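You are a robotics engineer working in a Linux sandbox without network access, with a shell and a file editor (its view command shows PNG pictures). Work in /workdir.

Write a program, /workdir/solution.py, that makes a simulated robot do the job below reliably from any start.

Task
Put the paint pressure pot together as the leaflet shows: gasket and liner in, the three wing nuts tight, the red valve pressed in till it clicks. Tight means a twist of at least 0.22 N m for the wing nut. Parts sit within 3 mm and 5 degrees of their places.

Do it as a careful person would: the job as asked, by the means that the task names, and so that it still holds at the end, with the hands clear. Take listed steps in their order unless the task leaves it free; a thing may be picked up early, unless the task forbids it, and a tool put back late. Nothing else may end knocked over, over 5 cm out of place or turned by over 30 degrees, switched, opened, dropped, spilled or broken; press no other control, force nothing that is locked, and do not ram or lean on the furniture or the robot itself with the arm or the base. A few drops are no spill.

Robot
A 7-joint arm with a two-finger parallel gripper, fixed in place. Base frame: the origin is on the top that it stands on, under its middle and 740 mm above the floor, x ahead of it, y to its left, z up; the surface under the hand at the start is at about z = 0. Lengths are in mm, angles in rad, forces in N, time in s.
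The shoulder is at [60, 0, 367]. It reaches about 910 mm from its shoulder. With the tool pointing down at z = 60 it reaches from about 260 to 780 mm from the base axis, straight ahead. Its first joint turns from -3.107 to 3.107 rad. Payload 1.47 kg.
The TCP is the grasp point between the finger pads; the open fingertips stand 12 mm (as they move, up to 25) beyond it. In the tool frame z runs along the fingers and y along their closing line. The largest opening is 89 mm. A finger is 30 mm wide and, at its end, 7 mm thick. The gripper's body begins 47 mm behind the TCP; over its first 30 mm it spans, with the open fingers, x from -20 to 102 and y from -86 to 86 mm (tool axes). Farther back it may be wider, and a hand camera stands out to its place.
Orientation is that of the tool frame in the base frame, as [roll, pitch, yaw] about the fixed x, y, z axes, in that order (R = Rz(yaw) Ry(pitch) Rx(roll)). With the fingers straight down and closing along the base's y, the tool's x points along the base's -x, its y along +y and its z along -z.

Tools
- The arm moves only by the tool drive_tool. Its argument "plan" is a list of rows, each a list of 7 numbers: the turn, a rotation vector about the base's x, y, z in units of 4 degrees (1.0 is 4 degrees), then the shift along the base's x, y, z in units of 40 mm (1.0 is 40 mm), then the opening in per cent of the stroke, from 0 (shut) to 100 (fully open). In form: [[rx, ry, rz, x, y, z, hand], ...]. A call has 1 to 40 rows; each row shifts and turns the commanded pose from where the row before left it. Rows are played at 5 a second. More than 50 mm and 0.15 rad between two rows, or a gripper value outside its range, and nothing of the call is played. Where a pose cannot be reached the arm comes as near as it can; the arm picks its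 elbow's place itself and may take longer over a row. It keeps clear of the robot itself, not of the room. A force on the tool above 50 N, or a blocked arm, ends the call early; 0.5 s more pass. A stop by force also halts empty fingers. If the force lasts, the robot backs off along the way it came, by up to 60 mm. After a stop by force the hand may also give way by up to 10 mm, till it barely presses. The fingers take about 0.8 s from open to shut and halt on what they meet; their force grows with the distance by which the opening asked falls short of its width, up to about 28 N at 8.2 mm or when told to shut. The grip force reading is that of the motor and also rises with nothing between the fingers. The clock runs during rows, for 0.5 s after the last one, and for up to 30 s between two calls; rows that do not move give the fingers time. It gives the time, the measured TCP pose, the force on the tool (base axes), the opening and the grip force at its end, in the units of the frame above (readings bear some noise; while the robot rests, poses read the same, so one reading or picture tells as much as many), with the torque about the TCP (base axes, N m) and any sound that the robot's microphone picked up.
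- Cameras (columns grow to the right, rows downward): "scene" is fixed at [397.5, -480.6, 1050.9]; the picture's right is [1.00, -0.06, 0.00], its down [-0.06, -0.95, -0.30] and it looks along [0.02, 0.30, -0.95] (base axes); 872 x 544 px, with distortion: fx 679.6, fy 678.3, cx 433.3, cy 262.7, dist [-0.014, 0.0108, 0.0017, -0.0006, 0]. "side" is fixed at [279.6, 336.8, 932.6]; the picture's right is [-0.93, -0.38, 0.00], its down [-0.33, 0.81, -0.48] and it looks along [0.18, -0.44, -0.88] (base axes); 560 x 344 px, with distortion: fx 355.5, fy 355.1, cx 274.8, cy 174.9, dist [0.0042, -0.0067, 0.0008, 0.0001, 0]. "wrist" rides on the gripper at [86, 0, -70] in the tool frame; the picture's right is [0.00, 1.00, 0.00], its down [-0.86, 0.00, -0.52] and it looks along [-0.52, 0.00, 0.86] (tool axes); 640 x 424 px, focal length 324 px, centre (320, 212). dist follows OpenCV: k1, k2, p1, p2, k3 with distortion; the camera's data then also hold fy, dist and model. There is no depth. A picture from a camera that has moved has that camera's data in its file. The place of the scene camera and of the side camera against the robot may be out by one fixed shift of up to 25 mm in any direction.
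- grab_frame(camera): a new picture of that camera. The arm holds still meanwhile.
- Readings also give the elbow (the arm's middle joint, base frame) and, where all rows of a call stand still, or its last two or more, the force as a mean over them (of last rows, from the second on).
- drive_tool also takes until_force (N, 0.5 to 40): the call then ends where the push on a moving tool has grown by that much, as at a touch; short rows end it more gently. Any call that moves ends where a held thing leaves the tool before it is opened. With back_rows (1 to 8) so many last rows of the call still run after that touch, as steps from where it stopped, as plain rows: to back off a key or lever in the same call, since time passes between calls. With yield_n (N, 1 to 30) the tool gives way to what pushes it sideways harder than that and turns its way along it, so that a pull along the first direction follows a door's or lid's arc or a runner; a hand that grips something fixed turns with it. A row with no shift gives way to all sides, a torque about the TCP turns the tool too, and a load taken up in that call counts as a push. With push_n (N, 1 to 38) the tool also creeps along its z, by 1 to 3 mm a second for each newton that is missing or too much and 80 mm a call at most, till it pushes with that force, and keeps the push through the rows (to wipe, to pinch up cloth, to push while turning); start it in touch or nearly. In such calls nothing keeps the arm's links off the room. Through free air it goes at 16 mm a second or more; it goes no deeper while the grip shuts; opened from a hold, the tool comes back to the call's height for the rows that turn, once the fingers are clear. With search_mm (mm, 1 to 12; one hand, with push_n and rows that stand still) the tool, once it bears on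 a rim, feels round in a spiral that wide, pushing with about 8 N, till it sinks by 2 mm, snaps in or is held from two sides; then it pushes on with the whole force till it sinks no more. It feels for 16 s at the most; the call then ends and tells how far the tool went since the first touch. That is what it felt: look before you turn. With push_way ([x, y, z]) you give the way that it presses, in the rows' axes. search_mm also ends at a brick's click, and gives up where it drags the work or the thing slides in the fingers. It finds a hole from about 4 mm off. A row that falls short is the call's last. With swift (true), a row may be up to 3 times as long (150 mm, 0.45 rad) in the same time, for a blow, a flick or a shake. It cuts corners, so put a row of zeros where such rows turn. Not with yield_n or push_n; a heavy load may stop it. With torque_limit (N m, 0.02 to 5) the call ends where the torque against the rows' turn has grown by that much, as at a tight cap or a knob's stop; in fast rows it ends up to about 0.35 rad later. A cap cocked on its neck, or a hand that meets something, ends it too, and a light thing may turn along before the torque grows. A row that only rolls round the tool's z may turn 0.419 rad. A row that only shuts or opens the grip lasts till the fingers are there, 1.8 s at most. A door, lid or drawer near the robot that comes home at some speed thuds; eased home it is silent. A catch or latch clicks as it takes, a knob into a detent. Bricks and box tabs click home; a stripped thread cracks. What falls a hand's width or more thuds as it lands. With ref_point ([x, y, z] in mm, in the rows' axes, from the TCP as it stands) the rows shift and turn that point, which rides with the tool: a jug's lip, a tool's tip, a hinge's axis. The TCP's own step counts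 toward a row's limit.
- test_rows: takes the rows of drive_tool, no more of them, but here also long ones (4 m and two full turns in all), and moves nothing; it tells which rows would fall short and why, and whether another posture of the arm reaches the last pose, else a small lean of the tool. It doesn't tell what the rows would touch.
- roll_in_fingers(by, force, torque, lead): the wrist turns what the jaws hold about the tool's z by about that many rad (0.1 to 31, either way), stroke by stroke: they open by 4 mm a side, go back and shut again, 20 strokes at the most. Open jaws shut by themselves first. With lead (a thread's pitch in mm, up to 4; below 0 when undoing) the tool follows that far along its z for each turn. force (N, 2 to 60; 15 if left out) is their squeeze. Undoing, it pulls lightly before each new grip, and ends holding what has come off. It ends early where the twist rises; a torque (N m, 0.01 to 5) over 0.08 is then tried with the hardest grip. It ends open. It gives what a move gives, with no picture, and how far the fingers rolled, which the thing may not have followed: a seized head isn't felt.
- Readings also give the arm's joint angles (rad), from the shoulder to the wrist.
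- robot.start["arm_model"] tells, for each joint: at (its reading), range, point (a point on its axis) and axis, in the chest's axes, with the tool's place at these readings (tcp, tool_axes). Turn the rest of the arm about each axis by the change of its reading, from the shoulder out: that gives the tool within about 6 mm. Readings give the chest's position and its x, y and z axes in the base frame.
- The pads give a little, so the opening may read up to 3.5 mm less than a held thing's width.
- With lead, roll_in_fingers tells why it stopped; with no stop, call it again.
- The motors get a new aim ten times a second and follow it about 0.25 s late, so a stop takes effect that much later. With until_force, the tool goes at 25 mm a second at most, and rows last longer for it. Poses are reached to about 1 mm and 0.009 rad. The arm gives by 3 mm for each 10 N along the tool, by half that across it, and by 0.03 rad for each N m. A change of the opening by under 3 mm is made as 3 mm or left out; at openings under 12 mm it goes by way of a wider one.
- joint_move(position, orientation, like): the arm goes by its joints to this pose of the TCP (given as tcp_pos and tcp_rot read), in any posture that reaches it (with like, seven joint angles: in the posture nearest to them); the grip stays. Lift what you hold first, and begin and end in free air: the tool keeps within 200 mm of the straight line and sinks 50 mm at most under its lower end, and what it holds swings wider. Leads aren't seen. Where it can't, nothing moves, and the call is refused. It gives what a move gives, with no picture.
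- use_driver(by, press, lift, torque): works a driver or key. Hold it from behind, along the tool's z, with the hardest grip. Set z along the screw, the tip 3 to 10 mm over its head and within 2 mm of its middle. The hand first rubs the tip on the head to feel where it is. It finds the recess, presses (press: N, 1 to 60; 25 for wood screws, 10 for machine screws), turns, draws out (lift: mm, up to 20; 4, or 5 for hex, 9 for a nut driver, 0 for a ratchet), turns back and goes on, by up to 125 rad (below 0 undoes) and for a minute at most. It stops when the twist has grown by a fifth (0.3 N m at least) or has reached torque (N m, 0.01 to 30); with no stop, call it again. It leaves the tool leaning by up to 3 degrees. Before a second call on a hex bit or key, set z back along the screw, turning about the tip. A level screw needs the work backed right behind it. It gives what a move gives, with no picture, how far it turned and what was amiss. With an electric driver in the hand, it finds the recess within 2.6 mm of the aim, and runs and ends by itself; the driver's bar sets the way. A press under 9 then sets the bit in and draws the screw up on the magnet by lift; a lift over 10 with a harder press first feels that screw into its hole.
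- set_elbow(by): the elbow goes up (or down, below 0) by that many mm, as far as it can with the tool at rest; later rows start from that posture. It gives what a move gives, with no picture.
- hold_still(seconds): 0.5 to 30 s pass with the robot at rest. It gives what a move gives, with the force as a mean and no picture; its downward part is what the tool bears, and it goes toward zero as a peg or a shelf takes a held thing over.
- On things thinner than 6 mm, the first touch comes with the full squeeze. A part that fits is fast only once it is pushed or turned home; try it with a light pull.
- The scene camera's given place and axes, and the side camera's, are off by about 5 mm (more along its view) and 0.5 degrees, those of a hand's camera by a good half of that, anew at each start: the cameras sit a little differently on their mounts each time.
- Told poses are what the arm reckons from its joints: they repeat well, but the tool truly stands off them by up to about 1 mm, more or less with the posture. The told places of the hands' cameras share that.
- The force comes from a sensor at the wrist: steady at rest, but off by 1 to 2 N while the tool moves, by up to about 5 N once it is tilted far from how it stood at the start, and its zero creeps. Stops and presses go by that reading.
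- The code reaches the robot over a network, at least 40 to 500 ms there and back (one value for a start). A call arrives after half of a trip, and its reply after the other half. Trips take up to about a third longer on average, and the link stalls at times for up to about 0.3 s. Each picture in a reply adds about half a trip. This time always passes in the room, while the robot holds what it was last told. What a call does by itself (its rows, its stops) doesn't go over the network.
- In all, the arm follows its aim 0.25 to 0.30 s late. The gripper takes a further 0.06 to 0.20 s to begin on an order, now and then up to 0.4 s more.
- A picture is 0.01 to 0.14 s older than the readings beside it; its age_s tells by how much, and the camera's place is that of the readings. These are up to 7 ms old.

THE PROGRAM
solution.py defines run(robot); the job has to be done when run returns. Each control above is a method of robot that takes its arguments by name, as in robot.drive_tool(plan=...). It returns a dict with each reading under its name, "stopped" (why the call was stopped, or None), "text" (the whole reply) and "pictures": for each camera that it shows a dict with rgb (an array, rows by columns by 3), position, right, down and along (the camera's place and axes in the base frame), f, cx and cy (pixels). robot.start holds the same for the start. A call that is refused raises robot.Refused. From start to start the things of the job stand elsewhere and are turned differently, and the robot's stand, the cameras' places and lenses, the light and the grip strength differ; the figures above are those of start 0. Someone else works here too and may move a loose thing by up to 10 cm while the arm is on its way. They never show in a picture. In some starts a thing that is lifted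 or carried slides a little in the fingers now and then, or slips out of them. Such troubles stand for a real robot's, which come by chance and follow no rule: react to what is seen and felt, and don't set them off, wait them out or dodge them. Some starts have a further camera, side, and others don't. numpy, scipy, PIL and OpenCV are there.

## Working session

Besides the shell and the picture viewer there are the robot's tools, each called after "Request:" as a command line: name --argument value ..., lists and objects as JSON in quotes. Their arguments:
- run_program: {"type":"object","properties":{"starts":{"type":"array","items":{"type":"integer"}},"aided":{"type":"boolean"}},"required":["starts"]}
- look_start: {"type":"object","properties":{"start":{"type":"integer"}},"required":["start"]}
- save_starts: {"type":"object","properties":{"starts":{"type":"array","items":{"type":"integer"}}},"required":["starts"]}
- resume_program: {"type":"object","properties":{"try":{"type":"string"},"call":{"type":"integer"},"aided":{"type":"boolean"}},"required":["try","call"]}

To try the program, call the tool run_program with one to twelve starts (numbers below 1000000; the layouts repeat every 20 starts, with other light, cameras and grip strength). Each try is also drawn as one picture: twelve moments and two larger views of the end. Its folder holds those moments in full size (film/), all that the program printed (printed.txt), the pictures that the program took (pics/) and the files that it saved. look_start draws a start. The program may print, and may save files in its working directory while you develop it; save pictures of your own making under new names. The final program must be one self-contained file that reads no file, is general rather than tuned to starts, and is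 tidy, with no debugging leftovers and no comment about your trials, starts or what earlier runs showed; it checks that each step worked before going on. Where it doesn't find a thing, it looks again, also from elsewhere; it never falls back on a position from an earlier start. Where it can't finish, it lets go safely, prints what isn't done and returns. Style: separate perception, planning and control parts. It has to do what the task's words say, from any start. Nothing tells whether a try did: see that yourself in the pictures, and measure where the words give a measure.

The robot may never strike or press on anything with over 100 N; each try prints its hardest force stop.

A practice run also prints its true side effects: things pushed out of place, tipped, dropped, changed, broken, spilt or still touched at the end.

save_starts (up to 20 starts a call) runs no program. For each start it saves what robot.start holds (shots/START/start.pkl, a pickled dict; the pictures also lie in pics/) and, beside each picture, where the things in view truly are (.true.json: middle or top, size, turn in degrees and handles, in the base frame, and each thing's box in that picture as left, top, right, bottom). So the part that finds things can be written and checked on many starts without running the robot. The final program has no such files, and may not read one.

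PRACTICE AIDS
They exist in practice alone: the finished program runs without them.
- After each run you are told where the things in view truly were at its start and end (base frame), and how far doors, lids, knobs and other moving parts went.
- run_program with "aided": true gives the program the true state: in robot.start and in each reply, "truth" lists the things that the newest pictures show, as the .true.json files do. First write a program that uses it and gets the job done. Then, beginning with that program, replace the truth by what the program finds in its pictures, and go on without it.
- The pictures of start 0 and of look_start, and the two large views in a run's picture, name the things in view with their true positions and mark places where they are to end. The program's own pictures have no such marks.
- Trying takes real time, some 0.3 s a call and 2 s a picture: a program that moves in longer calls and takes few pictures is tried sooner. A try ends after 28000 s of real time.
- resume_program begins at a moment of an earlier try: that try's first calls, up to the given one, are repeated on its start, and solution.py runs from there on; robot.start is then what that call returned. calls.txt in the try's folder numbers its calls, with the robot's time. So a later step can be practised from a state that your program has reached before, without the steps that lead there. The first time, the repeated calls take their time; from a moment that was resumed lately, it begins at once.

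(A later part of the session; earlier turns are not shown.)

```bash
cd /workdir; cat src/30_plan.py src/40_control.py
```

```text
# ======================================================================================
# Planning
# ======================================================================================

DOWN = np.diag([-1.0, 1.0, -1.0])
STAND_OFF, TRAVEL_HEIGHT, UNSEEN_HEIGHT, STEEPEST = 45.0, 150.0, 280.0, 92 * DEG
PUSH_LENGTH = 60.0
LONGEST_LEG = np.array([1.0, 1.5, 1.5, 1.5, 2, 2, 7])


def either_way(sizes):
    return sorted({sign * size for size in sizes for sign in (1, -1)})


def lean_of(tools):
    return np.pi - tilt(tools)


def leaning(leans, spacing, roll_step):
    """Rotations of the tool that lean it by these degrees to all sides, each with all rolls."""
    return np.array([rot(heading(2 * np.pi * share) * lean * DEG) @ rot(EZ * roll * DEG) @ DOWN
                     for lean in leans for share in fractions(lean, spacing) for roll in range(0, 360, roll_step)])


def backed(tools, distance):
    return tools @ pose(np.multiply.outer(distance, -EZ))


def awkwardness(joints):
    """A cost for postures that have the elbow out, the wrist bent back or the hand rolled far."""
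    return 0.05 * joints[:, 2] ** 2 + 0.25 * np.clip(1 - joints[:, 5] / 0.25, 0, 1) + 0.002 * joints[:, 6] ** 4


@dataclass(frozen=True)
class Handle:
    """A feature of a part on which the fingers can close."""
    width: float
    points: tuple  # points of the part that may come between the pads, the best first
    depths: tuple  # how far the fingertips reach past the places that they press, the best first
    leans: range  # degrees by which the fingers may lean about their closing line
    asides: tuple = (0,)  # how far the point may lie from the middle of the pads, either way
    bearings: tuple = ()  # degrees of the closing line about the axis; any, if none are given
    axis: tuple = (0, 0, 1)
    tips: tuple = (0, 0, 0)  # from the point to either of two tips, if it is those that the pads press
    ring: float = 0.0  # the radius of a ring that is taken by its wall
    squeeze: float = 0.0  # the opening to ask for while holding
    cost: float = 0.0

    def grasps(self, up):
        """Tool poses in the part's frame, and their costs; `up` is the vertical in that frame."""
        bearings = np.array(self.bearings or np.arctan2(up[1], up[0]) / DEG + np.arange(0, 360, 15)) * DEG
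        rotations = np.array([rot(np.multiply(self.axis, bearing)) @ rot(EY * lean * DEG) @ DOWN
                              for bearing in bearings for lean in either_way(self.leans)])
        across, _, along = np.abs(self.tips @ rotations).T
        frames, costs = [], []
        for (i, point), (j, depth), aside, wall in itertools.product(
                enumerate(self.points), enumerate(self.depths), either_way(self.asides), either_way([self.ring])):
            tools = backed(pose(point - rotations @ (aside, wall, 0), rotations), fingertip(self.width) - depth - along)
            on_pads = across + abs(aside) < FINGER_WIDTH / 2 - 2
            frames.append(tools[on_pads])
            costs.append(self.cost + 0.3 * i + 0.4 * j + 0.02 * abs(aside) + 0.06 * np.hypot(across, along)[on_pads])
        return np.vstack(frames), np.concatenate(costs)

    @property
    def wide(self):
        return self.width + 18

    @property
    def loose(self):
        return self.width + 9


@dataclass(frozen=True)
class Part:
    """How a part is taken and where it goes; heights are counted from its seat."""
    model: Model
    handles: tuple
    seat: float  # the height of its seat in the pot's frame
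    stages: tuple  # the heights at which it is lined up on its way in
    drop: float  # from this height it may be left to sink home
    keyed: float = 0.0  # the period of the turns at which it fits; any turn, if 0
    rests: tuple = (0,)  # degrees of tilt at which it can be set down on the mat

    def sits(self, thing, seat):
        offset = thing.middle - apply(seat, self.model.middle)
        return (norm(offset[:2]) < 2.2 and abs(offset[2]) < 2.5
                and gap(aligned(seat, thing.pose, self.keyed), thing.pose)[1] * self.model.radius < 3)


GASKET_PART = Part(GASKET, seat=92, stages=(60, 22), drop=13, handles=(
    Handle(17.5, ((0, 0, 2.2),), (7, 4, 2, 1), range(0, 31, 10), (0, 11), ring=39.3),))
LINER_PART = Part(LINER, seat=18, stages=(135, 90), drop=16, rests=(0, 90), handles=(
    Handle(58, ((0, 0, 83), (0, 0, 50), (0, 0, 12)), (10, 5), range(0, 166, 15), squeeze=51),))
LID_PART = Part(LID, seat=97, stages=(120, 48), drop=2, keyed=LID.period, rests=(56.5,), handles=(
    Handle(26, ((0, 0, 41),), (14, 9, 5), range(0, 91, 10), (0, 6)),
    Handle(7, ((0, 0, -25), (0, 0, -40)), (12, 7), range(60, 151, 10), cost=1.5),
    Handle(21, tuple(apply(stud, (0, 0, 11)) for stud in STUDS), (9, 5), range(0, 181, 20), cost=2)))
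NUT_PART = Part(NUT, seat=126.5, stages=(18,), drop=3, rests=(0, 25), handles=(
    Handle(18, ((0, 0, 7),), (4.5, 2, 0, -2), range(0, 61, 10), (0, 8), (0, 180, -15, 15, 165, 195)),
    Handle(3.5, ((0, 0, 18), (14, 0, 17), (-14, 0, 17)), (4, 2.5), range(0, 61, 10), (0, 8), (0, 180), cost=1.4),
    Handle(36.6, ((0, 0, 15.5),), (7.5, 5.5, 4, 3, 2, 1.2), range(0, 131, 10), (0, 4, 6.5, 9, 11, 13),
           tuple(either_way(range(68, 113, 11))), tips=(18.2, 0, 0), cost=1),
    Handle(21.8, ((0, 0, 10.9),), (7.5, 4), range(0, 181, 15), (0, 9), (90, 270), axis=(1, 0, 0), cost=4)))
VALVE_PART = Part(VALVE, seat=137, stages=(20,), drop=3, rests=(88,), handles=(
    Handle(19.6, ((0, 0, 30), (0, 0, 17)), (9, 6, 3), range(0, 151, 10), (0, 8)),))


class Arm:
    """The arm's kinematics, for many postures at once."""

    def __init__(self, start):
        model, chest = start["arm_model"], pose(start["chest position"], np.transpose(start["chest axes"]))
        self.at, self.range = np.array(model["at"]), np.transpose(model["range"]) + [[0.18], [-0.18]]
        self.points, self.axes = apply(chest, model["point"]), unit(model["axis"]) @ chest[:3, :3].T
        self.tool = chest @ pose(model["tcp"], np.transpose(model["tool_axes"]))
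        self.shoulder, elbow, wrist = self.points[[1, 3, 5]]
        self.stretch = 0.975 * (norm(elbow - self.shoulder) + norm(wrist - elbow))

    def forward(self, joints):
        """The tool's poses, and a point on each joint's axis and its direction."""
        frames, points, axes = pose(), [], []
        for point, axis, angles in zip(self.points, self.axes, (joints - self.at).T):
            rotations = Rotation.from_rotvec(np.outer(angles, axis)).as_matrix()
            frames = frames @ pose(point - rotations @ point, rotations)
            points.append(frames[:, :3] @ np.r_[point, 1])
            axes.append(frames[:, :3, :3] @ axis)
        return frames @ self.tool, np.stack(points, 1), np.stack(axes, 1)

    def solve(self, tools, joints=None):
        """Joint angles for tool poses, with the elbow up, and whether each pose is reached."""
        if joints is None:
            x, y, _ = (tools[:, :3, 3] - self.shoulder).T
            joints = np.tile([0, 0.2, 0, 1.8, 0, 1.0, 0], (len(tools), 1))
            joints[:, 0] = np.arctan2(y, x)
            twist = self.forward(joints)[0][:, :3, :3].swapaxes(1, 2) @ tools[:, :3, :3]
            joints[:, 6] = np.arctan2(twist[:, 1, 0] - twist[:, 0, 1], twist[:, 0, 0] + twist[:, 1, 1])
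            joints[:, 4] = np.copysign(0.3, joints[:, 6])
        pull = np.array([0, 0, 8e-4, 0, 1e-4, 0, 0])
        for turn in range(24):
            reached, points, axes = self.forward(joints)
            error = np.c_[(tools - reached)[:, :3, 3] / 300, rotvec(tools[:, :3, :3] @ reached[:, :3, :3].swapaxes(1, 2))]
            jacobian = np.concatenate([np.cross(axes, reached[:, None, :3, 3] - points) / 300, axes], 2)
            excess = joints - np.clip(joints, *self.range)
            step = np.linalg.solve(jacobian @ jacobian.swapaxes(1, 2) + np.eye(7) * (pull + 1e-3 + 0.1 * (excess != 0))[:, None],
                                   jacobian @ error[..., None] - (turn < 20) * (pull * joints + 0.1 * excess)[..., None])[..., 0]
            joints = joints + step / np.maximum(1, np.abs(step).max(1, keepdims=True) / 0.4)
        return joints, (norm(error) < 0.003) & (norm(excess) < 0.05) & (norm(points[:, 5] - self.shoulder) < self.stretch)

    def balls(self, joints, load):
        """Balls that stand for the forearm, the wrist, and a load given in the tool frame."""
        tools, points, _ = self.forward(joints)
        elbow, wrist, flange = points[:, 3], points[:, 5], tools[:, :3] @ (0, 0, -235, 1)
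        centres = np.stack([elbow, (elbow + wrist) / 2, (elbow + 3 * wrist) / 4, wrist, flange], 1)
        return np.concatenate([centres, apply(tools, load[:, :3])], 1), np.r_[75, 75, 70, 70, 55, load[:, 3]]


@dataclass
class Transfer:
    """A way to take a part (the tool's pose in its frame, and the shift that lifts it clear) and where to put it."""
    handle: Handle
    grasp: np.ndarray
    lift: np.ndarray
    goal: np.ndarray
    cost: float


class Planner:
    """Chooses viewpoints, grasps and routes that keep clear of the bench and of the given things."""

    def __init__(self, arm, mat, things, shunned=()):
        self.arm, self.mat, self.things, self.shunned = arm, mat, things, shunned
        self.planes = np.array([[0, 0, 1, -UNSEEN_HEIGHT if mat is None else 1]])
        if mat is not None:
            swept = [arm.shoulder + (610 if angle <= 90 else 450) * heading(angle * DEG) for angle in range(-90, 270, 30)]
            outline = cv2.approxPolyDP(cv2.convexHull(np.vstack([mat, swept])[:, :2].astype(np.int32)), 15, True)
            self.planes = np.vstack([self.planes, -np.insert(ConvexHull(outline[:, 0]).equations, 2, 0, axis=1)])

    def _rooms(self, centres, radii):
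        """The clearance of each ball, from one obstacle after another."""
        for plane in self.planes:
            yield centres @ plane[:3] + plane[3] - radii
        for thing in self.things:
            near = norm(centres - thing.middle) < thing.model.radius + radii + 32
            if near.any():
                room = np.full(near.shape, np.inf)
                room[near] = thing.distance(centres[near])
                yield room - radii

    def _room(self, centres, radii):
        return functools.reduce(np.minimum, self._rooms(centres, radii))

    def _ascent(self, tool, joints, lift):
        """Postures that raise a tool by so much, drawing it in or out where it would otherwise leave the arm's reach."""
        inward, postures = unit((self.arm.shoulder - tool[:3, 3]) * [1, 1, 0]), [joints]
        ways = EZ + np.outer((0, 0.2, -0.3, 0.5, 1), inward)
        for height in np.linspace(0, lift, int(np.ceil((lift - 15) / 130)) + 1)[1:]:
            raised, reached = self.arm.solve(shifted(tool, height * ways), np.tile(postures[-1], (len(ways), 1)))
            postures += list(raised[reached][:1])
        return postures

    def route(self, joints, target, load, least_rise):
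        """Legs that lead to the target, high enough to keep the load clear: tool poses, and the last one's joints."""
        ends = np.array([self.arm.forward(joints[None])[0][0], target])
        last, reached = self.arm.solve(ends[1:])
        lowest = (apply(ends, load[:, :3])[..., 2] - load[:, 3]).min(1)
        base = max(lowest.min(), TRAVEL_HEIGHT if norm((ends[0] - ends[1])[:2, 3]) > 90 else 0) + least_rise
        for rise in (0, 40, 90, 150, 220, 300) if reached[0] else ():
            up, down = map(self._ascent, ends, (joints, last[0]), np.maximum(0, base + rise - lowest))
            legs = self._divided([*up, *down[::-1]], LONGEST_LEG)
            legs = self._divided(np.vstack([joints, *legs]), 0.03)
            if self._passable(np.vstack([joints, *legs]), load):
                tools = [self.arm.forward(leg)[0] for leg in legs]
                tools[-1][-1] = target
                return [(path, leg[-1]) for path, leg in zip(tools, legs)]
        return []

    @staticmethod
    def _divided(corners, step):
        return [np.linspace(a, b, int(np.max(np.abs(b - a) / step)) + 2)[1:] for a, b in zip(corners, corners[1:])]

    def _passable(self, path, load):
        """Whether a path keeps a margin from everything; near its ends it may be as close to a thing as they are."""
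        places = self.arm.forward(path)[0][:, :3, 3]
        gone = norm(places - places[[0, -1], None])
        rooms = (room.min(1) for room in self._rooms(*self.arm.balls(path, load)))
        return all(np.all(room >= (np.minimum(room[[0, -1], None] - 1, 5) + 0.1 * gone).min(0, initial=20))
                   for room in rooms)

    def _free(self, tools, load):
        """Joint angles for tool poses, and whether each is reached with room to spare."""
        joints, free = self.arm.solve(tools)
        free[free] = self._room(*self.arm.balls(joints[free], load[::3])).min(1, initial=np.inf) > 20
        return joints, free

    def overview(self, radius, height, bearings):
        """Tool poses from which the camera looks down on the bench, along an arc round the robot."""
        for bearing in np.array(bearings) * DEG:
            rotation = rot(EZ * (bearing + np.pi / 2)) @ rot(EY * 25 * DEG) @ DOWN
            eyes = self.arm.shoulder * [1, 1, 0] + np.outer(radius - np.r_[0, 80, 160], heading(bearing)) + height * EZ
            tools = pose(eyes - rotation @ CAMERA[:3, 3], rotation)
            yield from tools[self._free(tools, hand_balls(STROKE))[1]][:1]

    @staticmethod
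    def _aim(load):
        """A line of sight, in the tool frame, that passes the fingers and their load widely."""
        aims = unit([(0, -0.1, 1), (-0.6, -0.3, 1), (0.6, -0.3, 1)]) @ CAMERA[:3, :3].T
        widths = angle_between(aims[:, None], load[:, :3] - CAMERA[:3, 3]).min(1)
        return aims[np.minimum(widths, 15 * DEG).argmax()]

    def viewpoints(self, thing, eyes, joints, load):
        """Tool poses that give the camera a close, clear sight of a thing, each well apart from the eyes before it."""
        rotations = np.tile(leaning((0, 15, 30, 45), 3, 24), (2, 1, 1))
        sights, distance = rotations @ self._aim(load), 160 + 0.9 * thing.model.radius
        farther = np.repeat([0, 90], len(sights) // 2)
        tools = pose(thing.middle - (distance + farther)[:, None] * sights - rotations @ CAMERA[:3, 3], rotations)
        postures, free = self._free(tools, load)
        rays = thing.middle - sights[:, None] * np.arange(thing.model.radius + 10, distance, 10)[:, None]
        costs = np.where(free, 2 * lean_of(tools) ** 2 + 2 * (sights[:, 2] + 0.8) ** 2 + farther / 120
                         + 3 * awkwardness(postures) + 2 * (self._room(rays, 10).min(1) < 0), np.inf)
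        used = [thing.middle - eye for eye in eyes]
        while costs.min() < np.inf:
            likeness = sum(np.clip(1 - angle_between(sights, sight) / (50 * DEG), 0, 1) for sight in used)
            best = np.argmin(costs + 3 * likeness + 0.05 * norm(postures - joints))
            yield tools[best]
            used, joints, costs[best] = [*used, sights[best]], postures[best], np.inf

    def _rate(self, tools, openings, shift, part=None):
        """A cost for working at each tool pose and leaving it by the shift; inf where that is not possible."""
        costs = np.zeros(len(tools))
        for tool in self.shunned:
            costs += 0.6 * np.all(norm((tools - tool)[:, :3].swapaxes(1, 2)) < (0.4, 0.4, 0.1, 15), 1)
        for opening, back in (*((opening, 0) for opening in openings), (max(openings), 20), (max(openings), STAND_OFF)):
            live, balls = np.flatnonzero(costs < np.inf), hand_balls(opening)
            centres = apply(backed(tools[live], back), balls[:, :3])
            room = self._room(centres, balls[:, 3])
            costs[live] += np.where(room.min(1) > 0, 0.002 * np.exp(-np.abs(room) / 4).sum(1), np.inf)
            if part and len(live):
                room = part.distance(centres.reshape(-1, 3)).reshape(room.shape) - balls[:, 3]
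                costs[live[room.min(1) < (0 if opening == max(openings) else -2.4)]] = np.inf
        for share in (0.15, 0.4, 1):
            live, balls = np.flatnonzero(costs < np.inf), hand_balls(min(openings))
            room = self._room(apply(shifted(tools[live], share * shift), balls[:, :3]), balls[:, 3])
            costs[live[room.min(1) < 0]] = np.inf
        live, joints = np.flatnonzero(costs < np.inf), None
        for poses in (tools, backed(tools, STAND_OFF), shifted(tools, shift)) if len(live) else ():
            joints, reached = self.arm.solve(poses[live], joints)
            clear = self._room(*self.arm.balls(joints, np.zeros((0, 4)))).min(1) > 5
            costs[live] += np.where(reached & clear, awkwardness(joints), np.inf)
        return costs

    def _lift(self, thing):
        """The shift that takes a part clear of everything: straight up, unless something hangs over it."""
        ways = [EZ, *(unit(EZ + slope * heading(angle * DEG)) for slope in (0.6, 2) for angle in range(0, 360, 30))]
        lengths, options = np.arange(0, 170, 6), []
        for way in ways:
            room = self._room(thing.hull + lengths[:, None, None] * way, 0).min(1)
            free = max(7, np.argmax(room > 30))
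            options.append((min(0, room[:free].min() - min(room[0], 0) + 1.5), lengths[free] * way))
            if not options[-1][0]:
                break
        return max(options, key=lambda option: option[0])[1]

    def _transfers(self, handle, thing, lift, goals, drop, entry):
        """Ways to take a thing by a handle to one of the goal poses, roughly the best first."""
        grasps, costs = handle.grasps(thing.pose[2, :3])
        take_leans = lean_of(thing.pose @ grasps)
        put_leans = np.arccos(np.clip(-goals[:, 2, :3] @ grasps[:, :3, 2].T, -1, 1))
        costs = costs + take_leans ** 2 + put_leans.min(0) ** 2
        order = np.argsort(costs)
        order, trials = order[np.maximum(take_leans, put_leans.min(0))[order] < STEEPEST], 150
        for batch in np.split(order, range(200, len(order), 200)):
            rated = costs[batch] + self._rate(thing.pose @ grasps[batch], (handle.wide, handle.width), lift, thing)
            for cost, i in sorted(zip(rated[rated < np.inf], batch[rated < np.inf]))[:min(trials, 40)]:
                ends, trials = np.argsort(put_leans[:, i], kind="stable")[:48], trials - 1
                totals = cost + put_leans[ends, i] ** 2 - put_leans[:, i].min() ** 2 + self._rate(
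                    shifted(goals[ends], EZ * drop) @ grasps[i], (handle.loose, handle.width), EZ * entry)
                if totals.min() < np.inf:
                    yield Transfer(handle, grasps[i], lift, goals[ends[totals.argmin()]], totals.min())

    def transfer(self, part, thing, goals, drop, entry):
        """The best way to take a thing to one of the goal poses, from `entry` above it to within `drop`; or None."""
        lift, found = self._lift(thing), []
        for handle in part.handles:
            if all(transfer.cost > handle.cost for transfer in found):
                found += itertools.islice(self._transfers(handle, thing, lift, goals, drop, entry), 5)
        return min(found, key=lambda transfer: transfer.cost, default=None)

    def to_seat(self, part, thing, seat):
        turns = np.arange(0, 2 * np.pi - 0.1, part.keyed or 15 * DEG)
        return self.transfer(part, thing, np.array([seat @ spin(turn) for turn in turns]), part.drop, part.stages[0])

    def _spots(self):
        """Three places on bare mat that are well clear of everything and in easy reach."""
        bare = cKDTree(self.mat).query_ball_point(self.mat, 85, return_length=True) * MAT_CELL ** 2 / (np.pi * 85 ** 2)
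        room = np.min([thing.distance(self.mat + 60 * EZ) for thing in self.things], 0)
        merit = 600 * bare + np.minimum(room, 170) - 0.4 * np.abs(norm((self.mat - self.arm.shoulder)[:, :2]) - 470)
        merit -= 0.1 * min(norm(self.mat - thing.middle) for thing in self.things if thing.model is POT)
        spots = []
        for _ in range(3):
            spots.append(self.mat[merit.argmax()])
            merit = merit - 100 * (norm(self.mat - spots[-1]) < 70)
        return spots

    def _rests(self, part, thing):
        """Sets of poses at which a part can be left on the mat: the most upright first, at last tilted as it is."""
        spots, rolls = self._spots(), np.arange(0, 2 * np.pi - 0.1, part.model.period or 15 * DEG)
        ways = [[rot(EX * lean * DEG) @ rot(EZ * roll) for roll in (rolls if lean else [0])] for lean in part.rests]
        for rotations in (*ways, [thing.pose[:3, :3]]):
            lying = [part.model.resting(rotation) for rotation in rotations]
            yield np.vstack([pose(spot) @ spin(turn * DEG) @ lying for spot in spots for turn in range(0, 360, 30)])

    def to_mat(self, part, thing):
        """A way to move a part to where it can be taken afresh; or None."""
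        transfers = (self.transfer(part, thing, goals, 1, STAND_OFF) for goals in self._rests(part, thing))
        return next(filter(None, transfers), None)

    def rest_for(self, part, thing, handle, held):
        """A pose on the mat at which a part that is held like this can be let go."""
        for goals in self._rests(part, thing):
            goals = goals[np.argsort(lean_of(goals @ inverse(held)), kind="stable")[:150]]
            tools = shifted(goals, 5 * EZ) @ inverse(held)
            costs = lean_of(tools) ** 2 + self._rate(tools, (handle.loose, handle.width), EZ * STAND_OFF)
            if costs.min() < np.inf:
                return goals[costs.argmin()]
        return pose(self._spots()[0]) @ part.model.resting(DOWN @ held[:3, :3])

    def push(self, thing):
        """A tool pose with the shut fingers beside a part, and the shift that slides it into the open; or None."""
        rotations, low, options = leaning((0, 20, 40, 60), 7, 30), thing.hull[:, 2].min(), []
        core = thing.hull[thing.hull[:, 2] > low + 3]
        for way in map(heading, np.arange(0, 360, 20) * DEG):
            rooms = self._room(core + np.arange(0, PUSH_LENGTH, 5)[:, None, None] * way, 0).min(1)
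            if rooms.min() > min(rooms[0], 0) - 1.5:
                behind = 3 - ((core - thing.middle) @ way).min() + np.abs(way @ rotations) @ (FINGER_WIDTH / 2, 9, 12)
                heights = low + 3 + np.abs(rotations[:, 2]) @ (FINGER_WIDTH / 2, 7.5, 0)
                tips = thing.middle * [1, 1, 0] - np.outer(behind, way) + np.outer(heights, EZ)
                tools = backed(pose(tips, rotations), fingertip(0))[heights < low + 11]
                room = min(other.distance(thing.middle[None] + PUSH_LENGTH * way + 20 * EZ)[0] for other in self.things)
                costs = (self._rate(tools, (0,), PUSH_LENGTH * way, thing) + lean_of(tools) ** 2
                         + np.abs(tools[:, :3, 0] @ way) - min(room, 70) / 20)
                options.append((costs.min(), tools[costs.argmin()], PUSH_LENGTH * way))
        cost, *push = min(options, key=lambda option: option[0], default=[np.inf])
        return push if cost < np.inf else None

    def _handiest(self, tools, roll):
        joints, reached = self.arm.solve(tools)
        return tools[np.argmin(np.abs(joints[:, 6] - roll) + 9 * ~reached)]

    def over_nut(self, nut):
        """The upright tool pose that has the pads at a nut's hub."""
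        upright = aligned(pose(nut.middle - NUT.middle), nut.pose, 0)
        grasp = pose(EZ * (fingertip(18) + 3.5), DOWN)
        return self._handiest(np.array([upright @ spin(turn) @ grasp for turn in (0, np.pi)]), -0.5)

    def on_valve(self, valve):
        """The upright tool pose that has the shut fingertips on the valve's cap."""
        top = apply(valve.pose, EZ * VALVE.high[2]) + EZ * fingertip(0)
        return self._handiest(pose(top, leaning([0], 1, 15)), 0)


# ======================================================================================
# Control
# ======================================================================================

ROW_SHIFT, ROW_TURN, ROW_ROLL, MOST_ROWS = 40.0, 4 * DEG, 0.4, 40
TOUCH, STILL = 3.5, np.zeros(3)


class Setback(Exception):
    """A step went wrong in a way that another attempt may mend."""


class Driver:
    """Moves the arm and the fingers, and reads the sensors; `aim` and `opening` are what was last asked for."""

    def __init__(self, robot):
        self.robot, self.reading, self.camera = robot, robot.start, Camera()
        self.aim, self.opening, self.sounds = self.tool, STROKE, []

    @property
    def tool(self):
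        return pose(self.reading["tcp_pos"], Rotation.from_euler("xyz", self.reading["tcp_rot"]).as_matrix())

    @property
    def joints(self):
        return np.array(self.reading["joint angles"])

    @property
    def width(self):
        return self.reading["gripper_width"]

    @property
    def twist(self):
        return self.reading["moment"][2]

    def _call(self, control, aim, **arguments):
        """Runs one of the robot's controls, which is to end at that aim; True if it was not stopped on the way."""
        try:
            self.reading = getattr(self.robot, control)(**arguments)
        except self.robot.Refused as refusal:
            raise Setback(f"the robot refused a move ({refusal})") from refusal
        if self.reading.get("heard"):
            self.sounds.append(str(self.reading["heard"]))
        self.aim = aim if not self.reading["stopped"] and self.is_at(aim, 4) else self.tool
        return not self.reading["stopped"]

    def is_at(self, target, tolerance):
        distance, angle = gap(self.tool, target)
        return distance < tolerance and angle < 4 * DEG

    def _rows(self, opening, turn=STILL, shift=STILL, count=1):
        return [np.r_[turn / count / ROW_TURN, shift / count / ROW_SHIFT, 100 * opening / STROKE].tolist()] * count

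    def _straight(self, start, end, step):
        turn, shift = rotvec(end[:3, :3] @ start[:3, :3].T), (end - start)[:3, 3]
        return self._rows(self.opening, turn, shift, int(max(norm(shift) / step, norm(turn) / 0.12)) + 1)

    def _rolling(self, opening, angle, rate):
        """Rows that turn the hand about its own axis; above 0 is clockwise for a tool that points down."""
        return self._rows(opening, self.aim[:3, 2] * angle, count=int(abs(angle) / rate) + 1)

    def _drive(self, rows, **options):
        for first in range(0, len(rows), MOST_ROWS):
            aim, plan = self.aim, rows[first:first + MOST_ROWS]
            for row in np.array(plan):
                aim = pose(aim[:3, 3] + ROW_SHIFT * row[3:6], rot(ROW_TURN * row[:3]) @ aim[:3, :3])
            if not self._call("drive_tool", aim, plan=plan, **options):
                return False
        return True

    def look(self):
        picture = self.robot.grab_frame(camera="wrist")["pictures"]["wrist"]
        return View(picture, self.camera, self.tool, self.width)

    def grip(self, opening):
        if opening != self.opening:
            self.opening = opening
            self._drive(self._rows(opening))

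    def swing_along(self, path, joints):
        """Goes to the last of some poses by the joints or, if the robot declines that, through each of them."""
        try:
            return self._call("joint_move", path[-1], position=path[-1, :3, 3].tolist(), like=joints.tolist(),
                              orientation=Rotation.from_matrix(path[-1, :3, :3]).as_euler("xyz").tolist())
        except Setback:
            return self.follow(path)

    def move(self, target, step=20.0, **options):
        """Goes straight to a pose; False if a force stopped the tool or a load left it."""
        return self._drive(self._straight(self.aim, target, step), **options)

    def approach(self, target):
        """Goes to a pose by feel; False if the hand meets something on the way."""
        for _ in range(2):
            self.move(target, until_force=TOUCH)
            if self.is_at(target, 2.5):
                return True
        return False

    def follow(self, path):
        return self._drive([row for a, b in zip([self.aim, *path], path) for row in self._straight(a, b, 30)])

    def stir(self, centre, radius):
        """Takes the tool round a small level circle and back to its centre."""
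        self.follow([*(shifted(centre, radius * heading(angle * DEG)) for angle in range(0, 400, 36)), centre])

    def roll(self, angle, rate=ROW_ROLL, **options):
        return self._drive(self._rolling(self.opening, angle, rate), **options)

    def ratchet(self, forth, back, sink, torque):
        """Shuts, rolls forth, opens, sinks and rolls back; False, with the grip shut, if that torque stopped it."""
        rows = self._rows(0) + self._rolling(0, forth, ROW_ROLL) + self._rows(0) + self._rows(self.opening)
        rows += self._rows(self.opening, shift=-EZ * sink) + self._rolling(self.opening, -back, ROW_ROLL)
        free = self._drive(rows, torque_limit=torque)
        self.opening *= free
        return free
```

```bash
cd /workdir; cat src/50_job.py; cat dev/shim.py; cat dev/ed.py
```

```text
# ======================================================================================
# The job
# ======================================================================================

SURVEYS = ((480, 450, range(-80, 81, 20)), (560, 400, range(70, -71, -20)), (330, 400, range(-75, 76, 30)))
ATTEMPTS = 9
FIRM, TIGHT = 0.25, 0.34
STROKE_END, NUT_OPENING = np.pi / 2, 46.0


class GaveUp(Exception):
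    """The job cannot go on."""


@dataclass
class Load:
    """A part in the fingers: its pose in the tool frame, and the opening at which it is held."""
    part: Part
    thing: Thing
    handle: Handle
    held: np.ndarray
    width: float


class Job:
    def __init__(self, robot):
        self.driver, self.arm, self.bench = Driver(robot), Arm(robot.start), Bench()
        self.load, self.shunned = None, []

    # ---- getting about and looking ----

    def planner(self, *left_out):
        things = self.bench.things(self.load and self.load.thing, *left_out)
        return Planner(self.arm, self.bench.mat, things, self.shunned)

    def balls(self):
        """Balls that stand for the hand and its load."""
        if not self.load:
            return hand_balls(self.driver.opening)
        hull = apply(self.load.held, self.load.thing.model.hull)
        return np.vstack([hand_balls(self.load.handle.width), np.c_[hull, np.full(len(hull), 2)]])

    def check_load(self):
        """Keeps track of the part in the fingers, and notices when it has left them."""
        load = self.load
        if load:
            load.thing.pose = self.driver.tool @ load.held
            if self.driver.width < (load.width + 2 * load.handle.squeeze) / 3:
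                load.thing.pose = shifted(load.thing.pose, -EZ * load.thing.hull[:, 2].min())
                load.thing.support, self.load = FAINT, None
                raise Setback(f"the {load.thing.model.name} slipped out of the fingers")

    def travel(self, target):
        driver = self.driver
        for rise in (0, 70, 140):
            all(driver.swing_along(*leg) for leg in self.planner().route(driver.joints, target, self.balls(), rise))
            self.check_load()
            if driver.is_at(target, 6):
                return
        raise Setback("the arm finds no clear way")

    def look_from(self, tools, count=None):
        """Views from these tool poses, or from the first so many of them that the arm gets to."""
        views, load = [], self.load
        if not load:
            self.driver.grip(STROKE)
        for tool in itertools.islice(tools, count and count + 4):
            try:
                self.travel(tool)
                views.append(self.driver.look())
            except Setback:
                if self.load is not load:
                    raise
            if len(views) == count:
                break
        return views

    def inspect(self, thing, count, earlier=()):
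        """Close views of a thing, from other sides than the earlier ones."""
        eyes, balls = [view.eye for view in earlier], self.balls() if self.load else hand_balls(STROKE)
        return self.look_from(self.planner(thing).viewpoints(thing, eyes, self.driver.joints, balls), count)

    def survey(self):
        """Finds the pot, the fixtures and the parts, and learns the camera's error on the pot."""
        bench, views = self.bench, []
        for arc in SURVEYS:
            views += self.look_from(self.planner().overview(*arc))
            self.driver.camera.learn_mat(views)
            bench.fixtures[1:] = []
            bench.fixtures += bench.seek(LEAFLET, views)[:1]
            bench.pot = next((fit for fit in bench.seek(POT, views) if fit.support > FAINT), None)
            if bench.pot:
                break
        else:
            raise GaveUp("the pot is nowhere to be seen")
        bench.calibrate(views)
        bench.map_mat(views)
        bench.calibrate(views + self.inspect(bench.pot, 4))
        for model in (GASKET, LINER, LID):
            bench.note_loose(model, views)
        for model in (LID_BOARD, GASKET_BOARD):
            bench.fixtures += bench.seek(model, views)[:1]
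        bench.note_loose(VALVE, views)
        bench.note_loose(NUT, views, len(STUDS))

    def searches(self, model):
        """Looks for a part from ever new places, pausing after each."""
        yield
        for board in self.bench.fixtures[2:]:
            self.bench.note_loose(model, self.inspect(board, 3))
            yield
        for arc in SURVEYS:
            self.bench.note_loose(model, self.look_from(self.planner().overview(*arc)))
            yield
            self.bench.note_on_pot(model, self.inspect(self.bench.pot, 3))
            yield

    def locate(self, model):
        """A loose part of this kind, placed exactly by close views; the bench is searched anew if need be."""
        for _ in self.searches(model):
            for thing in [thing for thing in self.bench.loose if thing.model is model]:
                if thing in self.bench.loose and self.examine(thing):
                    return thing
                self.bench.forget(thing)
        raise GaveUp(f"no {model.name} is to be seen")

    def examine(self, thing):
        """Places a thing by close views, more of them if it has strayed or is tilted; False if it is not there."""
        views = []
        for _ in range(3):
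            expected = thing.middle
            views = views[-2:] + self.inspect(thing, 2, views)
            if norm(expected - self.bench.pot.middle) < POT.radius:
                self.bench.place_pot(views, search=True)
            self.bench.place(thing, views)
            plain = thing.support > SURE and tilt(thing.pose) < 2 * DEG
            if thing.support < POSSIBLE or ((plain or len(views) > 2) and norm(thing.middle - expected) < 35):
                break
        return thing.support > LIKELY

    # ---- taking and putting ----

    def take(self, part, thing, transfer):
        driver, handle, tool = self.driver, transfer.handle, thing.pose @ transfer.grasp
        doubted = any(norm((tool - other)[:3, 3]) < 30 for other in self.shunned)
        self.shunned.append(tool)
        driver.grip(handle.wide)
        self.travel(backed(tool, STAND_OFF))
        if not doubted and not self.bench.still_there(thing, driver.look()):
            raise Setback(f"the {thing.model.name} has moved")
        if not driver.approach(tool):
            raise Setback(f"the fingers did not get round the {thing.model.name}")
        held = inverse(driver.tool) @ thing.pose
        held[1, 3] = inverse(transfer.grasp)[1, 3]
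        driver.grip(handle.squeeze)
        if not max(handle.width - 4.5, handle.width / 3) < driver.width < handle.width + 4:
            raise Setback(f"the fingers missed the {thing.model.name}")
        self.load = Load(part, thing, handle, held, driver.width)
        driver.move(shifted(driver.tool, transfer.lift), step=12)
        self.check_load()

    def line_up(self, goal, height, keyed):
        """Holds the load that far above a goal in the pot's frame, by a look at both; gives the tool's pose for the goal."""
        driver, load, pot = self.driver, self.load, self.bench.pot
        for _ in range(3):
            view = driver.look()
            load.held = see_in_hand(view, load.thing.model, load.held).pose
            self.check_load()
            self.bench.place_pot([view])
            tool = aligned(pot.pose @ goal, load.thing.pose, keyed) @ inverse(load.held)
            near = driver.is_at(shifted(tool, EZ * height), 4)
            driver.move(shifted(tool, EZ * height))
            self.check_load()
            if near:
                break
        return tool

    def bring_over(self, goal):
        """Carries the load to a goal in the pot's frame, and makes sure that the pot is still there."""
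        bench, load = self.bench, self.load
        self.travel(bench.pot.pose @ goal @ inverse(load.held))
        if not bench.place_pot([self.driver.look()]):
            if not any(bench.place_pot(self.inspect(bench.pot, count), search=True) for count in (2, 4)):
                raise Setback("the pot is not where it was")
            self.travel(bench.pot.pose @ goal @ inverse(load.held))

    def lower(self, tool, drop):
        """Lowers the load until it touches, stirring lightly if it catches; False if it stays over `drop` short."""
        driver = self.driver
        for radius in (0, 1.7, 1.7, 2.6, 1.2):
            if radius:
                driver.stir(shifted(tool, EZ * (driver.tool[2, 3] - tool[2, 3] - 2.5)), radius)
            driver.move(shifted(tool, -3 * EZ), step=3, until_force=TOUCH)
            self.check_load()
            if driver.tool[2, 3] - tool[2, 3] < drop:
                return True
        return False

    def release(self):
        load, self.load = self.load, None
        self.driver.grip(load.handle.loose)
        self.driver.move(backed(self.driver.tool, STAND_OFF))

    def insert(self, transfer):
        load, pot = self.load, self.bench.pot
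        part, goal = load.part, inverse(pot.pose) @ transfer.goal
        for _ in range(2):
            self.bring_over(shifted(goal, EZ * part.stages[0]))
            tool = self.line_up(goal, part.stages[0], part.keyed)
            for height in part.stages[1:]:
                self.driver.move(shifted(tool, EZ * height), until_force=TOUCH)
                tool = self.line_up(goal, height, part.keyed)
            if self.lower(tool, part.drop):
                self.release()
                load.thing.pose = aligned(pot.pose @ goal, load.thing.pose, part.keyed)
                return
            self.driver.move(shifted(tool, EZ * part.stages[0]))
        raise Setback(f"the {part.model.name} does not go in")

    def set_down(self, goal):
        load = self.load
        self.travel(shifted(goal, EZ * STAND_OFF) @ inverse(load.held))
        load.held = see_in_hand(self.driver.look(), load.thing.model, load.held).pose
        self.driver.move(shifted(goal, EZ * STAND_OFF) @ inverse(load.held))
        self.driver.move(shifted(goal, -EZ * 10) @ inverse(load.held), step=4, until_force=TOUCH)
        self.check_load()
        self.release()

    def nudge(self, thing, tool, shift):
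        """Slides a part out into the open with the shut fingers."""
        driver = self.driver
        self.shunned.append(tool)
        driver.grip(0)
        self.travel(backed(tool, STAND_OFF))
        if not driver.approach(tool):
            raise Setback(f"the fingers did not get behind the {thing.model.name}")
        driver.move(shifted(tool, shift), until_force=TOUCH)
        thing.pose = shifted(thing.pose, (driver.tool - tool)[:3, 3])
        driver.move(backed(driver.tool, STAND_OFF))

    def recover(self):
        """After a setback: puts down whatever is in the fingers, and draws the hand back."""
        load = self.load
        if load:
            with contextlib.suppress(Setback):
                self.set_down(self.planner().rest_for(load.part, load.thing, load.handle, load.held))
        if self.load:
            self.driver.move(shifted(self.driver.tool, -EZ * self.load.thing.hull[:, 2].min()), until_force=TOUCH)
            self.load.thing.pose = self.driver.tool @ self.load.held
            self.release()
        self.driver.grip(min(STROKE, max(self.driver.opening, round(self.driver.width) + 9)))
        self.driver.move(backed(self.driver.tool, STAND_OFF))

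    def persist(self, attempt, *arguments):
        """Repeats an attempt, drawing back after each setback, until it gives a result."""
        for _ in range(ATTEMPTS):
            try:
                if result := attempt(*arguments):
                    return result
            except Setback as setback:
                print(f"Trying again: {setback}.")
                self.recover()
        raise GaveUp(f"{ATTEMPTS} attempts did not do it")

    def bring_on(self, part, place):
        """Looks at a part, and gives it if it sits in its seat; else takes it there, or to where it is handier."""
        thing = self.locate(part.model)
        seat = self.bench.pot.pose @ shifted(place, EZ * part.seat)
        if part.sits(thing, seat):
            return thing
        planner = self.planner(thing)
        if transfer := planner.to_seat(part, thing, seat):
            self.take(part, thing, transfer)
            self.insert(transfer)
        elif transfer := planner.to_mat(part, thing):
            self.take(part, thing, transfer)
            self.set_down(transfer.goal)
        elif push := planner.push(thing):
            self.nudge(thing, *push)
        else:
            raise Setback(f"the {part.model.name} lies where the hand cannot get at it")
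        return None

    def fit(self, part, place=pose()):
        """Brings a part to its seat over a place on the pot, and sees that it sits there."""
        self.shunned = []
        thing = self.persist(self.bring_on, part, place)
        self.bench.forget(thing)
        self.bench.fitted.append(thing)
        return thing

    # ---- the wing nuts ----

    def check_nut(self, nut):
        before = nut.pose
        if not self.examine(nut) or abs(norm((nut.pose - self.bench.pot.pose)[:2, 3]) - STUD_CIRCLE) > 3:
            nut.pose = before
            raise Setback("a wing nut is not to be seen on its stud")

    def reach_nut(self, nut):
        """Brings the open fingers down round a nut's hub, with room to turn it clockwise."""
        tool = self.planner().over_nut(nut)
        self.driver.grip(NUT_OPENING)
        self.travel(backed(tool, STAND_OFF))
        if not self.driver.approach(tool):
            raise Setback("the fingers did not get round the wing nut")
        return tool

    def leave_nut(self, nut):
        nut.pose = aligned(nut.pose, self.driver.tool @ pose(rotation=DOWN), 0)
        self.driver.grip(NUT_OPENING)
        self.driver.move(backed(self.driver.tool, STAND_OFF))

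    def run_down(self, nut, lid):
        """Looks at a nut, and tells whether it is just clear of the lid's lug; if not, spins it down to there."""
        self.check_nut(nut)
        driver, slack = self.driver, (inverse(lid.pose) @ nut.pose)[2, 3] - LUG_HEIGHT
        if slack < 1.6:
            return True
        self.reach_nut(nut)
        angle, free = 2 * np.pi * (slack - 0.6) / PITCH, True
        while free and angle > 0.5:
            stroke = min(angle, STROKE_END - driver.joints[6])
            sink, angle = PITCH * stroke / (2 * np.pi), angle - stroke
            free = driver.ratchet(stroke, np.pi * (angle > 0.5), sink, TIGHT)
            nut.pose = shifted(nut.pose, -EZ * sink)
        self.leave_nut(nut)
        return False

    def feels_tight(self, zero):
        """Turns on in small steps until the resting hand feels the twist of a tight nut."""
        before = FIRM
        for _ in range(20):
            self.driver.roll(0.035)
            twist = self.driver.twist - zero
            if (before + twist) / 2 > TIGHT:
                return True
            before = twist
        return False

    def tighten(self, nut, rate):
        self.check_nut(nut)
        driver, centre = self.driver, self.reach_nut(nut)
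        for _ in range(10):
            zero = driver.twist
            driver.grip(0)
            free = driver.roll(STROKE_END + 0.3 - driver.joints[6], rate, torque_limit=FIRM)
            if not free and self.feels_tight(zero):
                self.leave_nut(nut)
                return True
            driver.grip(NUT_OPENING)
            driver.roll(-np.pi * (driver.joints[6] > 0.7) - 0.3 * (not free))
            driver.move(aligned(centre, driver.aim, 0))
        raise GaveUp("a wing nut does not get tight")

    def fit_nuts(self):
        """Runs all three nuts down, then goes round them twice, as each takes some load off the others."""
        lid, nuts = self.bench.fitted[-1], []
        for stud in STUDS:
            nuts.append(self.fit(NUT_PART, stud))
            self.persist(self.run_down, nuts[-1], lid)
        for rate, nut in itertools.product((0.07, 0.04), nuts):
            self.persist(self.tighten, nut, rate)

    # ---- the valve ----

    def press(self, valve):
        """Presses the valve with the shut fingertips until it has clicked."""
        driver, tool = self.driver, self.planner().on_valve(valve)
        driver.grip(0)
        self.travel(backed(tool, 25))
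        for force in (28, 36):
            driver.move(backed(tool, 4))
            driver.move(backed(tool, -22), step=1.5, until_force=force)
            driver.move(backed(tool, 25))
            if any("snap" in sound or "click" in sound for sound in driver.sounds):
                return True
        raise GaveUp("the valve does not click")

    def fit_valve(self):
        self.driver.sounds.clear()
        self.persist(self.press, self.fit(VALVE_PART))

    def withdraw(self):
        with contextlib.suppress(Setback):
            self.recover()
            self.travel(next(self.planner().overview(450, 430, [self.driver.joints[0] / DEG])))


def run(robot):
    job = Job(robot)
    steps = [("finding the parts", job.survey),
             ("the gasket", lambda: job.fit(GASKET_PART)),
             ("the liner", lambda: job.fit(LINER_PART)),
             ("the lid", lambda: job.fit(LID_PART)),
             ("the wing nuts", job.fit_nuts),
             ("the valve", job.fit_valve)]
    try:
        while steps:
            steps[0][1]()
            print(f"Done: {steps.pop(0)[0]}.")
    except (GaveUp, Setback) as reason:
        print(f"Stopped, as {reason}. Not done: {', '.join(name for name, _ in steps)}.")
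    job.withdraw()


# ---------------- development shim: logging, recording ----------------
import pickle as _pk, time as _tm, traceback as _tb, sys as _sys
np.set_printoptions(suppress=True, precision=1, linewidth=200)
_NAMES={'pressure pot':(POT,(0,0,68)),'black gasket':(GASKET,(0,0,2.6)),'cup':(LINER,(0,0,45.7)),'pot lid':(LID,(0,10,-8)),'nut':(NUT,(0,0,11.6)),'valve':(VALVE,(0,0,20)),'lid board':(LID_BOARD,(0,0,39)),'gasket board':(GASKET_BOARD,(0,0,8.7)),'leaflet':(LEAFLET,(0,0,133))}
class _Rec:
    def __init__(s, robot):
        s.r, s.start, s.Refused, s.log, s.truth, s.t, s.cpu = robot, robot.start, robot.Refused, [], [], 0, _tm.process_time()
    def __getattr__(s, name):
        def call(**k):
            w = _tm.time()
            try: o = getattr(s.r, name)(**k)
            except s.Refused as e:
                s.log.append((name, k, str(e))); _say('REFUSED', name, e); raise
            s.log.append((name, k, {**o, 'wall': _tm.time() - w, 'pictures': {c: {a: b for a, b in p.items() if a != 'rgb'} for c, p in (o.get('pictures') or {}).items()}}))
            s.t = o.get('time_s', s.t)
            if name == 'grab_frame': s.truth = o.get('truth') or []
            else:
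                ex = [l[:170] for l in o['text'].split('\n') if l.split(':')[0] not in ('time_s','tcp_pos','tcp_rot','ft_force','moment','gripper_width','grip_force','joint angles','elbow','chest position','chest axes','mean force','truth') and not l.startswith('joints allow') and 'as much as was asked' not in l and 'stops so far' not in l and 'torque grew' not in l and l.strip()]
                if ex: _say('  !', name, ex)
            return o
        return call
_R = None
_T0 = _tm.time()
_OUT = _sys.stdout
_print = print
def _say(*a): _print('[%d %.0fs c%.0f w%.0f]' % (len(_R.log), _R.t, _tm.process_time() - _R.cpu, _tm.time() - _T0), *a, flush=True, file=_OUT)
def print(*a):
    _say(*a)
    if _OUT is not _sys.stdout and not a[0].startswith('Done'): _print(*a)
def _desc(t, P=None):
    P = t.pose if P is None else P; s = '%s %s T%.1f Y%.0f s%.2f' % (t.model.name, P[:3, 3], tilt(P) / DEG, np.arctan2(P[1, 0], P[0, 0]) / DEG, t.support)
    c = [(apply(P @ spin(k * 2 * np.pi / 3 * (m is LID)), off) - u['centre'], u) for u in _R.truth for n, (m, off) in _NAMES.items() if m is t.model and u['name'].endswith(n) for k in range(3)]
    if c: e, u = min(c, key=lambda c: norm(c[0])); s += ' | err %s T%s Y%s' % (e, u['tilt'], u['yaw'])
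    return s
def _wrap(owner, name, after):
    f = getattr(owner, name) if not isinstance(owner, dict) else owner[name]
    def g(*a, **k):
        r = f(*a, **k); m = after(r, *a, **k)
        if m: _say(name, m)
        return r
    owner.__setitem__(name, g) if isinstance(owner, dict) else setattr(owner, name, g)
def _tr(r, p, part, t, *a): return 'NONE' if r is None else 'w%.0f cost %.2f lean %.0f/%.0f tipz %.1f lift %s goal %s' % (r.handle.width, r.cost, lean_of(t.pose @ r.grasp) / DEG, lean_of(r.goal @ r.grasp) / DEG, apply(r.grasp, EZ * fingertip(r.handle.width))[2], r.lift, r.goal[:3, 3])
_wrap(Job, 'survey', lambda r, j: 'cam %s %s\n   ' % (j.driver.camera.error[:3, 3], rotvec(j.driver.camera.error[:3, :3]) / DEG) + '\n   '.join(_desc(t).split('|')[0] for t in j.bench.fixtures[1:] + [j.bench.pot] + j.bench.loose))
_wrap(Bench, 'place', lambda r, b, t, v: '%dv ' % len(v) + _desc(t))
_wrap(Bench, 'place_pot', lambda r, b, v, **k: (not r or _VERBOSE) and '%s %dv ' % (r, len(v)) + _desc(b.pot))
_wrap(Bench, 'still_there', lambda r, *a: not r and 'NO')
_wrap(Planner, 'to_seat', _tr); _wrap(Planner, 'to_mat', _tr)
_wrap(globals(), 'see_in_hand', lambda r, v, m, h: 'd %s r %s w%.1f ' % (r.middle - apply(h, m.middle), rotvec(r.pose[:3, :3] @ h[:3, :3].T) / DEG, v.opening) + _desc(r, v.tool @ r.pose))
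_wrap(Job, 'take', lambda r, j, *a: 'w %.1f f %.1f' % (j.driver.width, j.driver.reading['grip_force']))
_wrap(Driver, 'move', lambda r, d, t, step=20, **k: (not r or gap(d.tool, t)[0] > 2) and '%s left %s F %s' % (r, (d.tool - t)[:3, 3], d.reading['ft_force']))
_tw = []
_wrap(Driver, 'roll', lambda r, d, *a, **k: _tw.append('%.2f%s%.2f' % (d.joints[6], ':' if r else '!', d.twist)))
def _tight(r, j, *a): m = ' '.join(_tw); _tw.clear(); return m
_wrap(Job, 'tighten', _tight)
_wrap(Job, 'reach_nut', lambda r, j, n: _tw.append('(%.2f:%.2f)' % (j.driver.joints[6], j.driver.twist)))
_VERBOSE = True
_run = run
def run(robot):
    global _R, _OUT
    if type(robot).__name__ != 'Replay': _OUT = open('trace.txt', 'w')
    _R = _Rec(robot)
    try: _run(_R)
    except Exception: print(_tb.format_exc())
    _say('end')
    if type(robot).__name__ != 'Replay': _pk.dump(({k: v for k, v in robot.start.items() if k != 'pictures'}, _R.log), open('log.pkl', 'wb'))
def ed(f,*pairs):
    p='/workdir/src/'+f if '/' not in f else f; s=open(p).read()
    for a,b in zip(pairs[::2],pairs[1::2]):
        if isinstance(a,tuple):
            i=s.index(a[0]); j=s.index(a[1],i+1) if a[1] else len(s); s=s[:i]+b+s[j:]
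        else:
            assert s.count(a)==1,(s.count(a),a); s=s.replace(a,b)
    open(p,'w').write(s)
```

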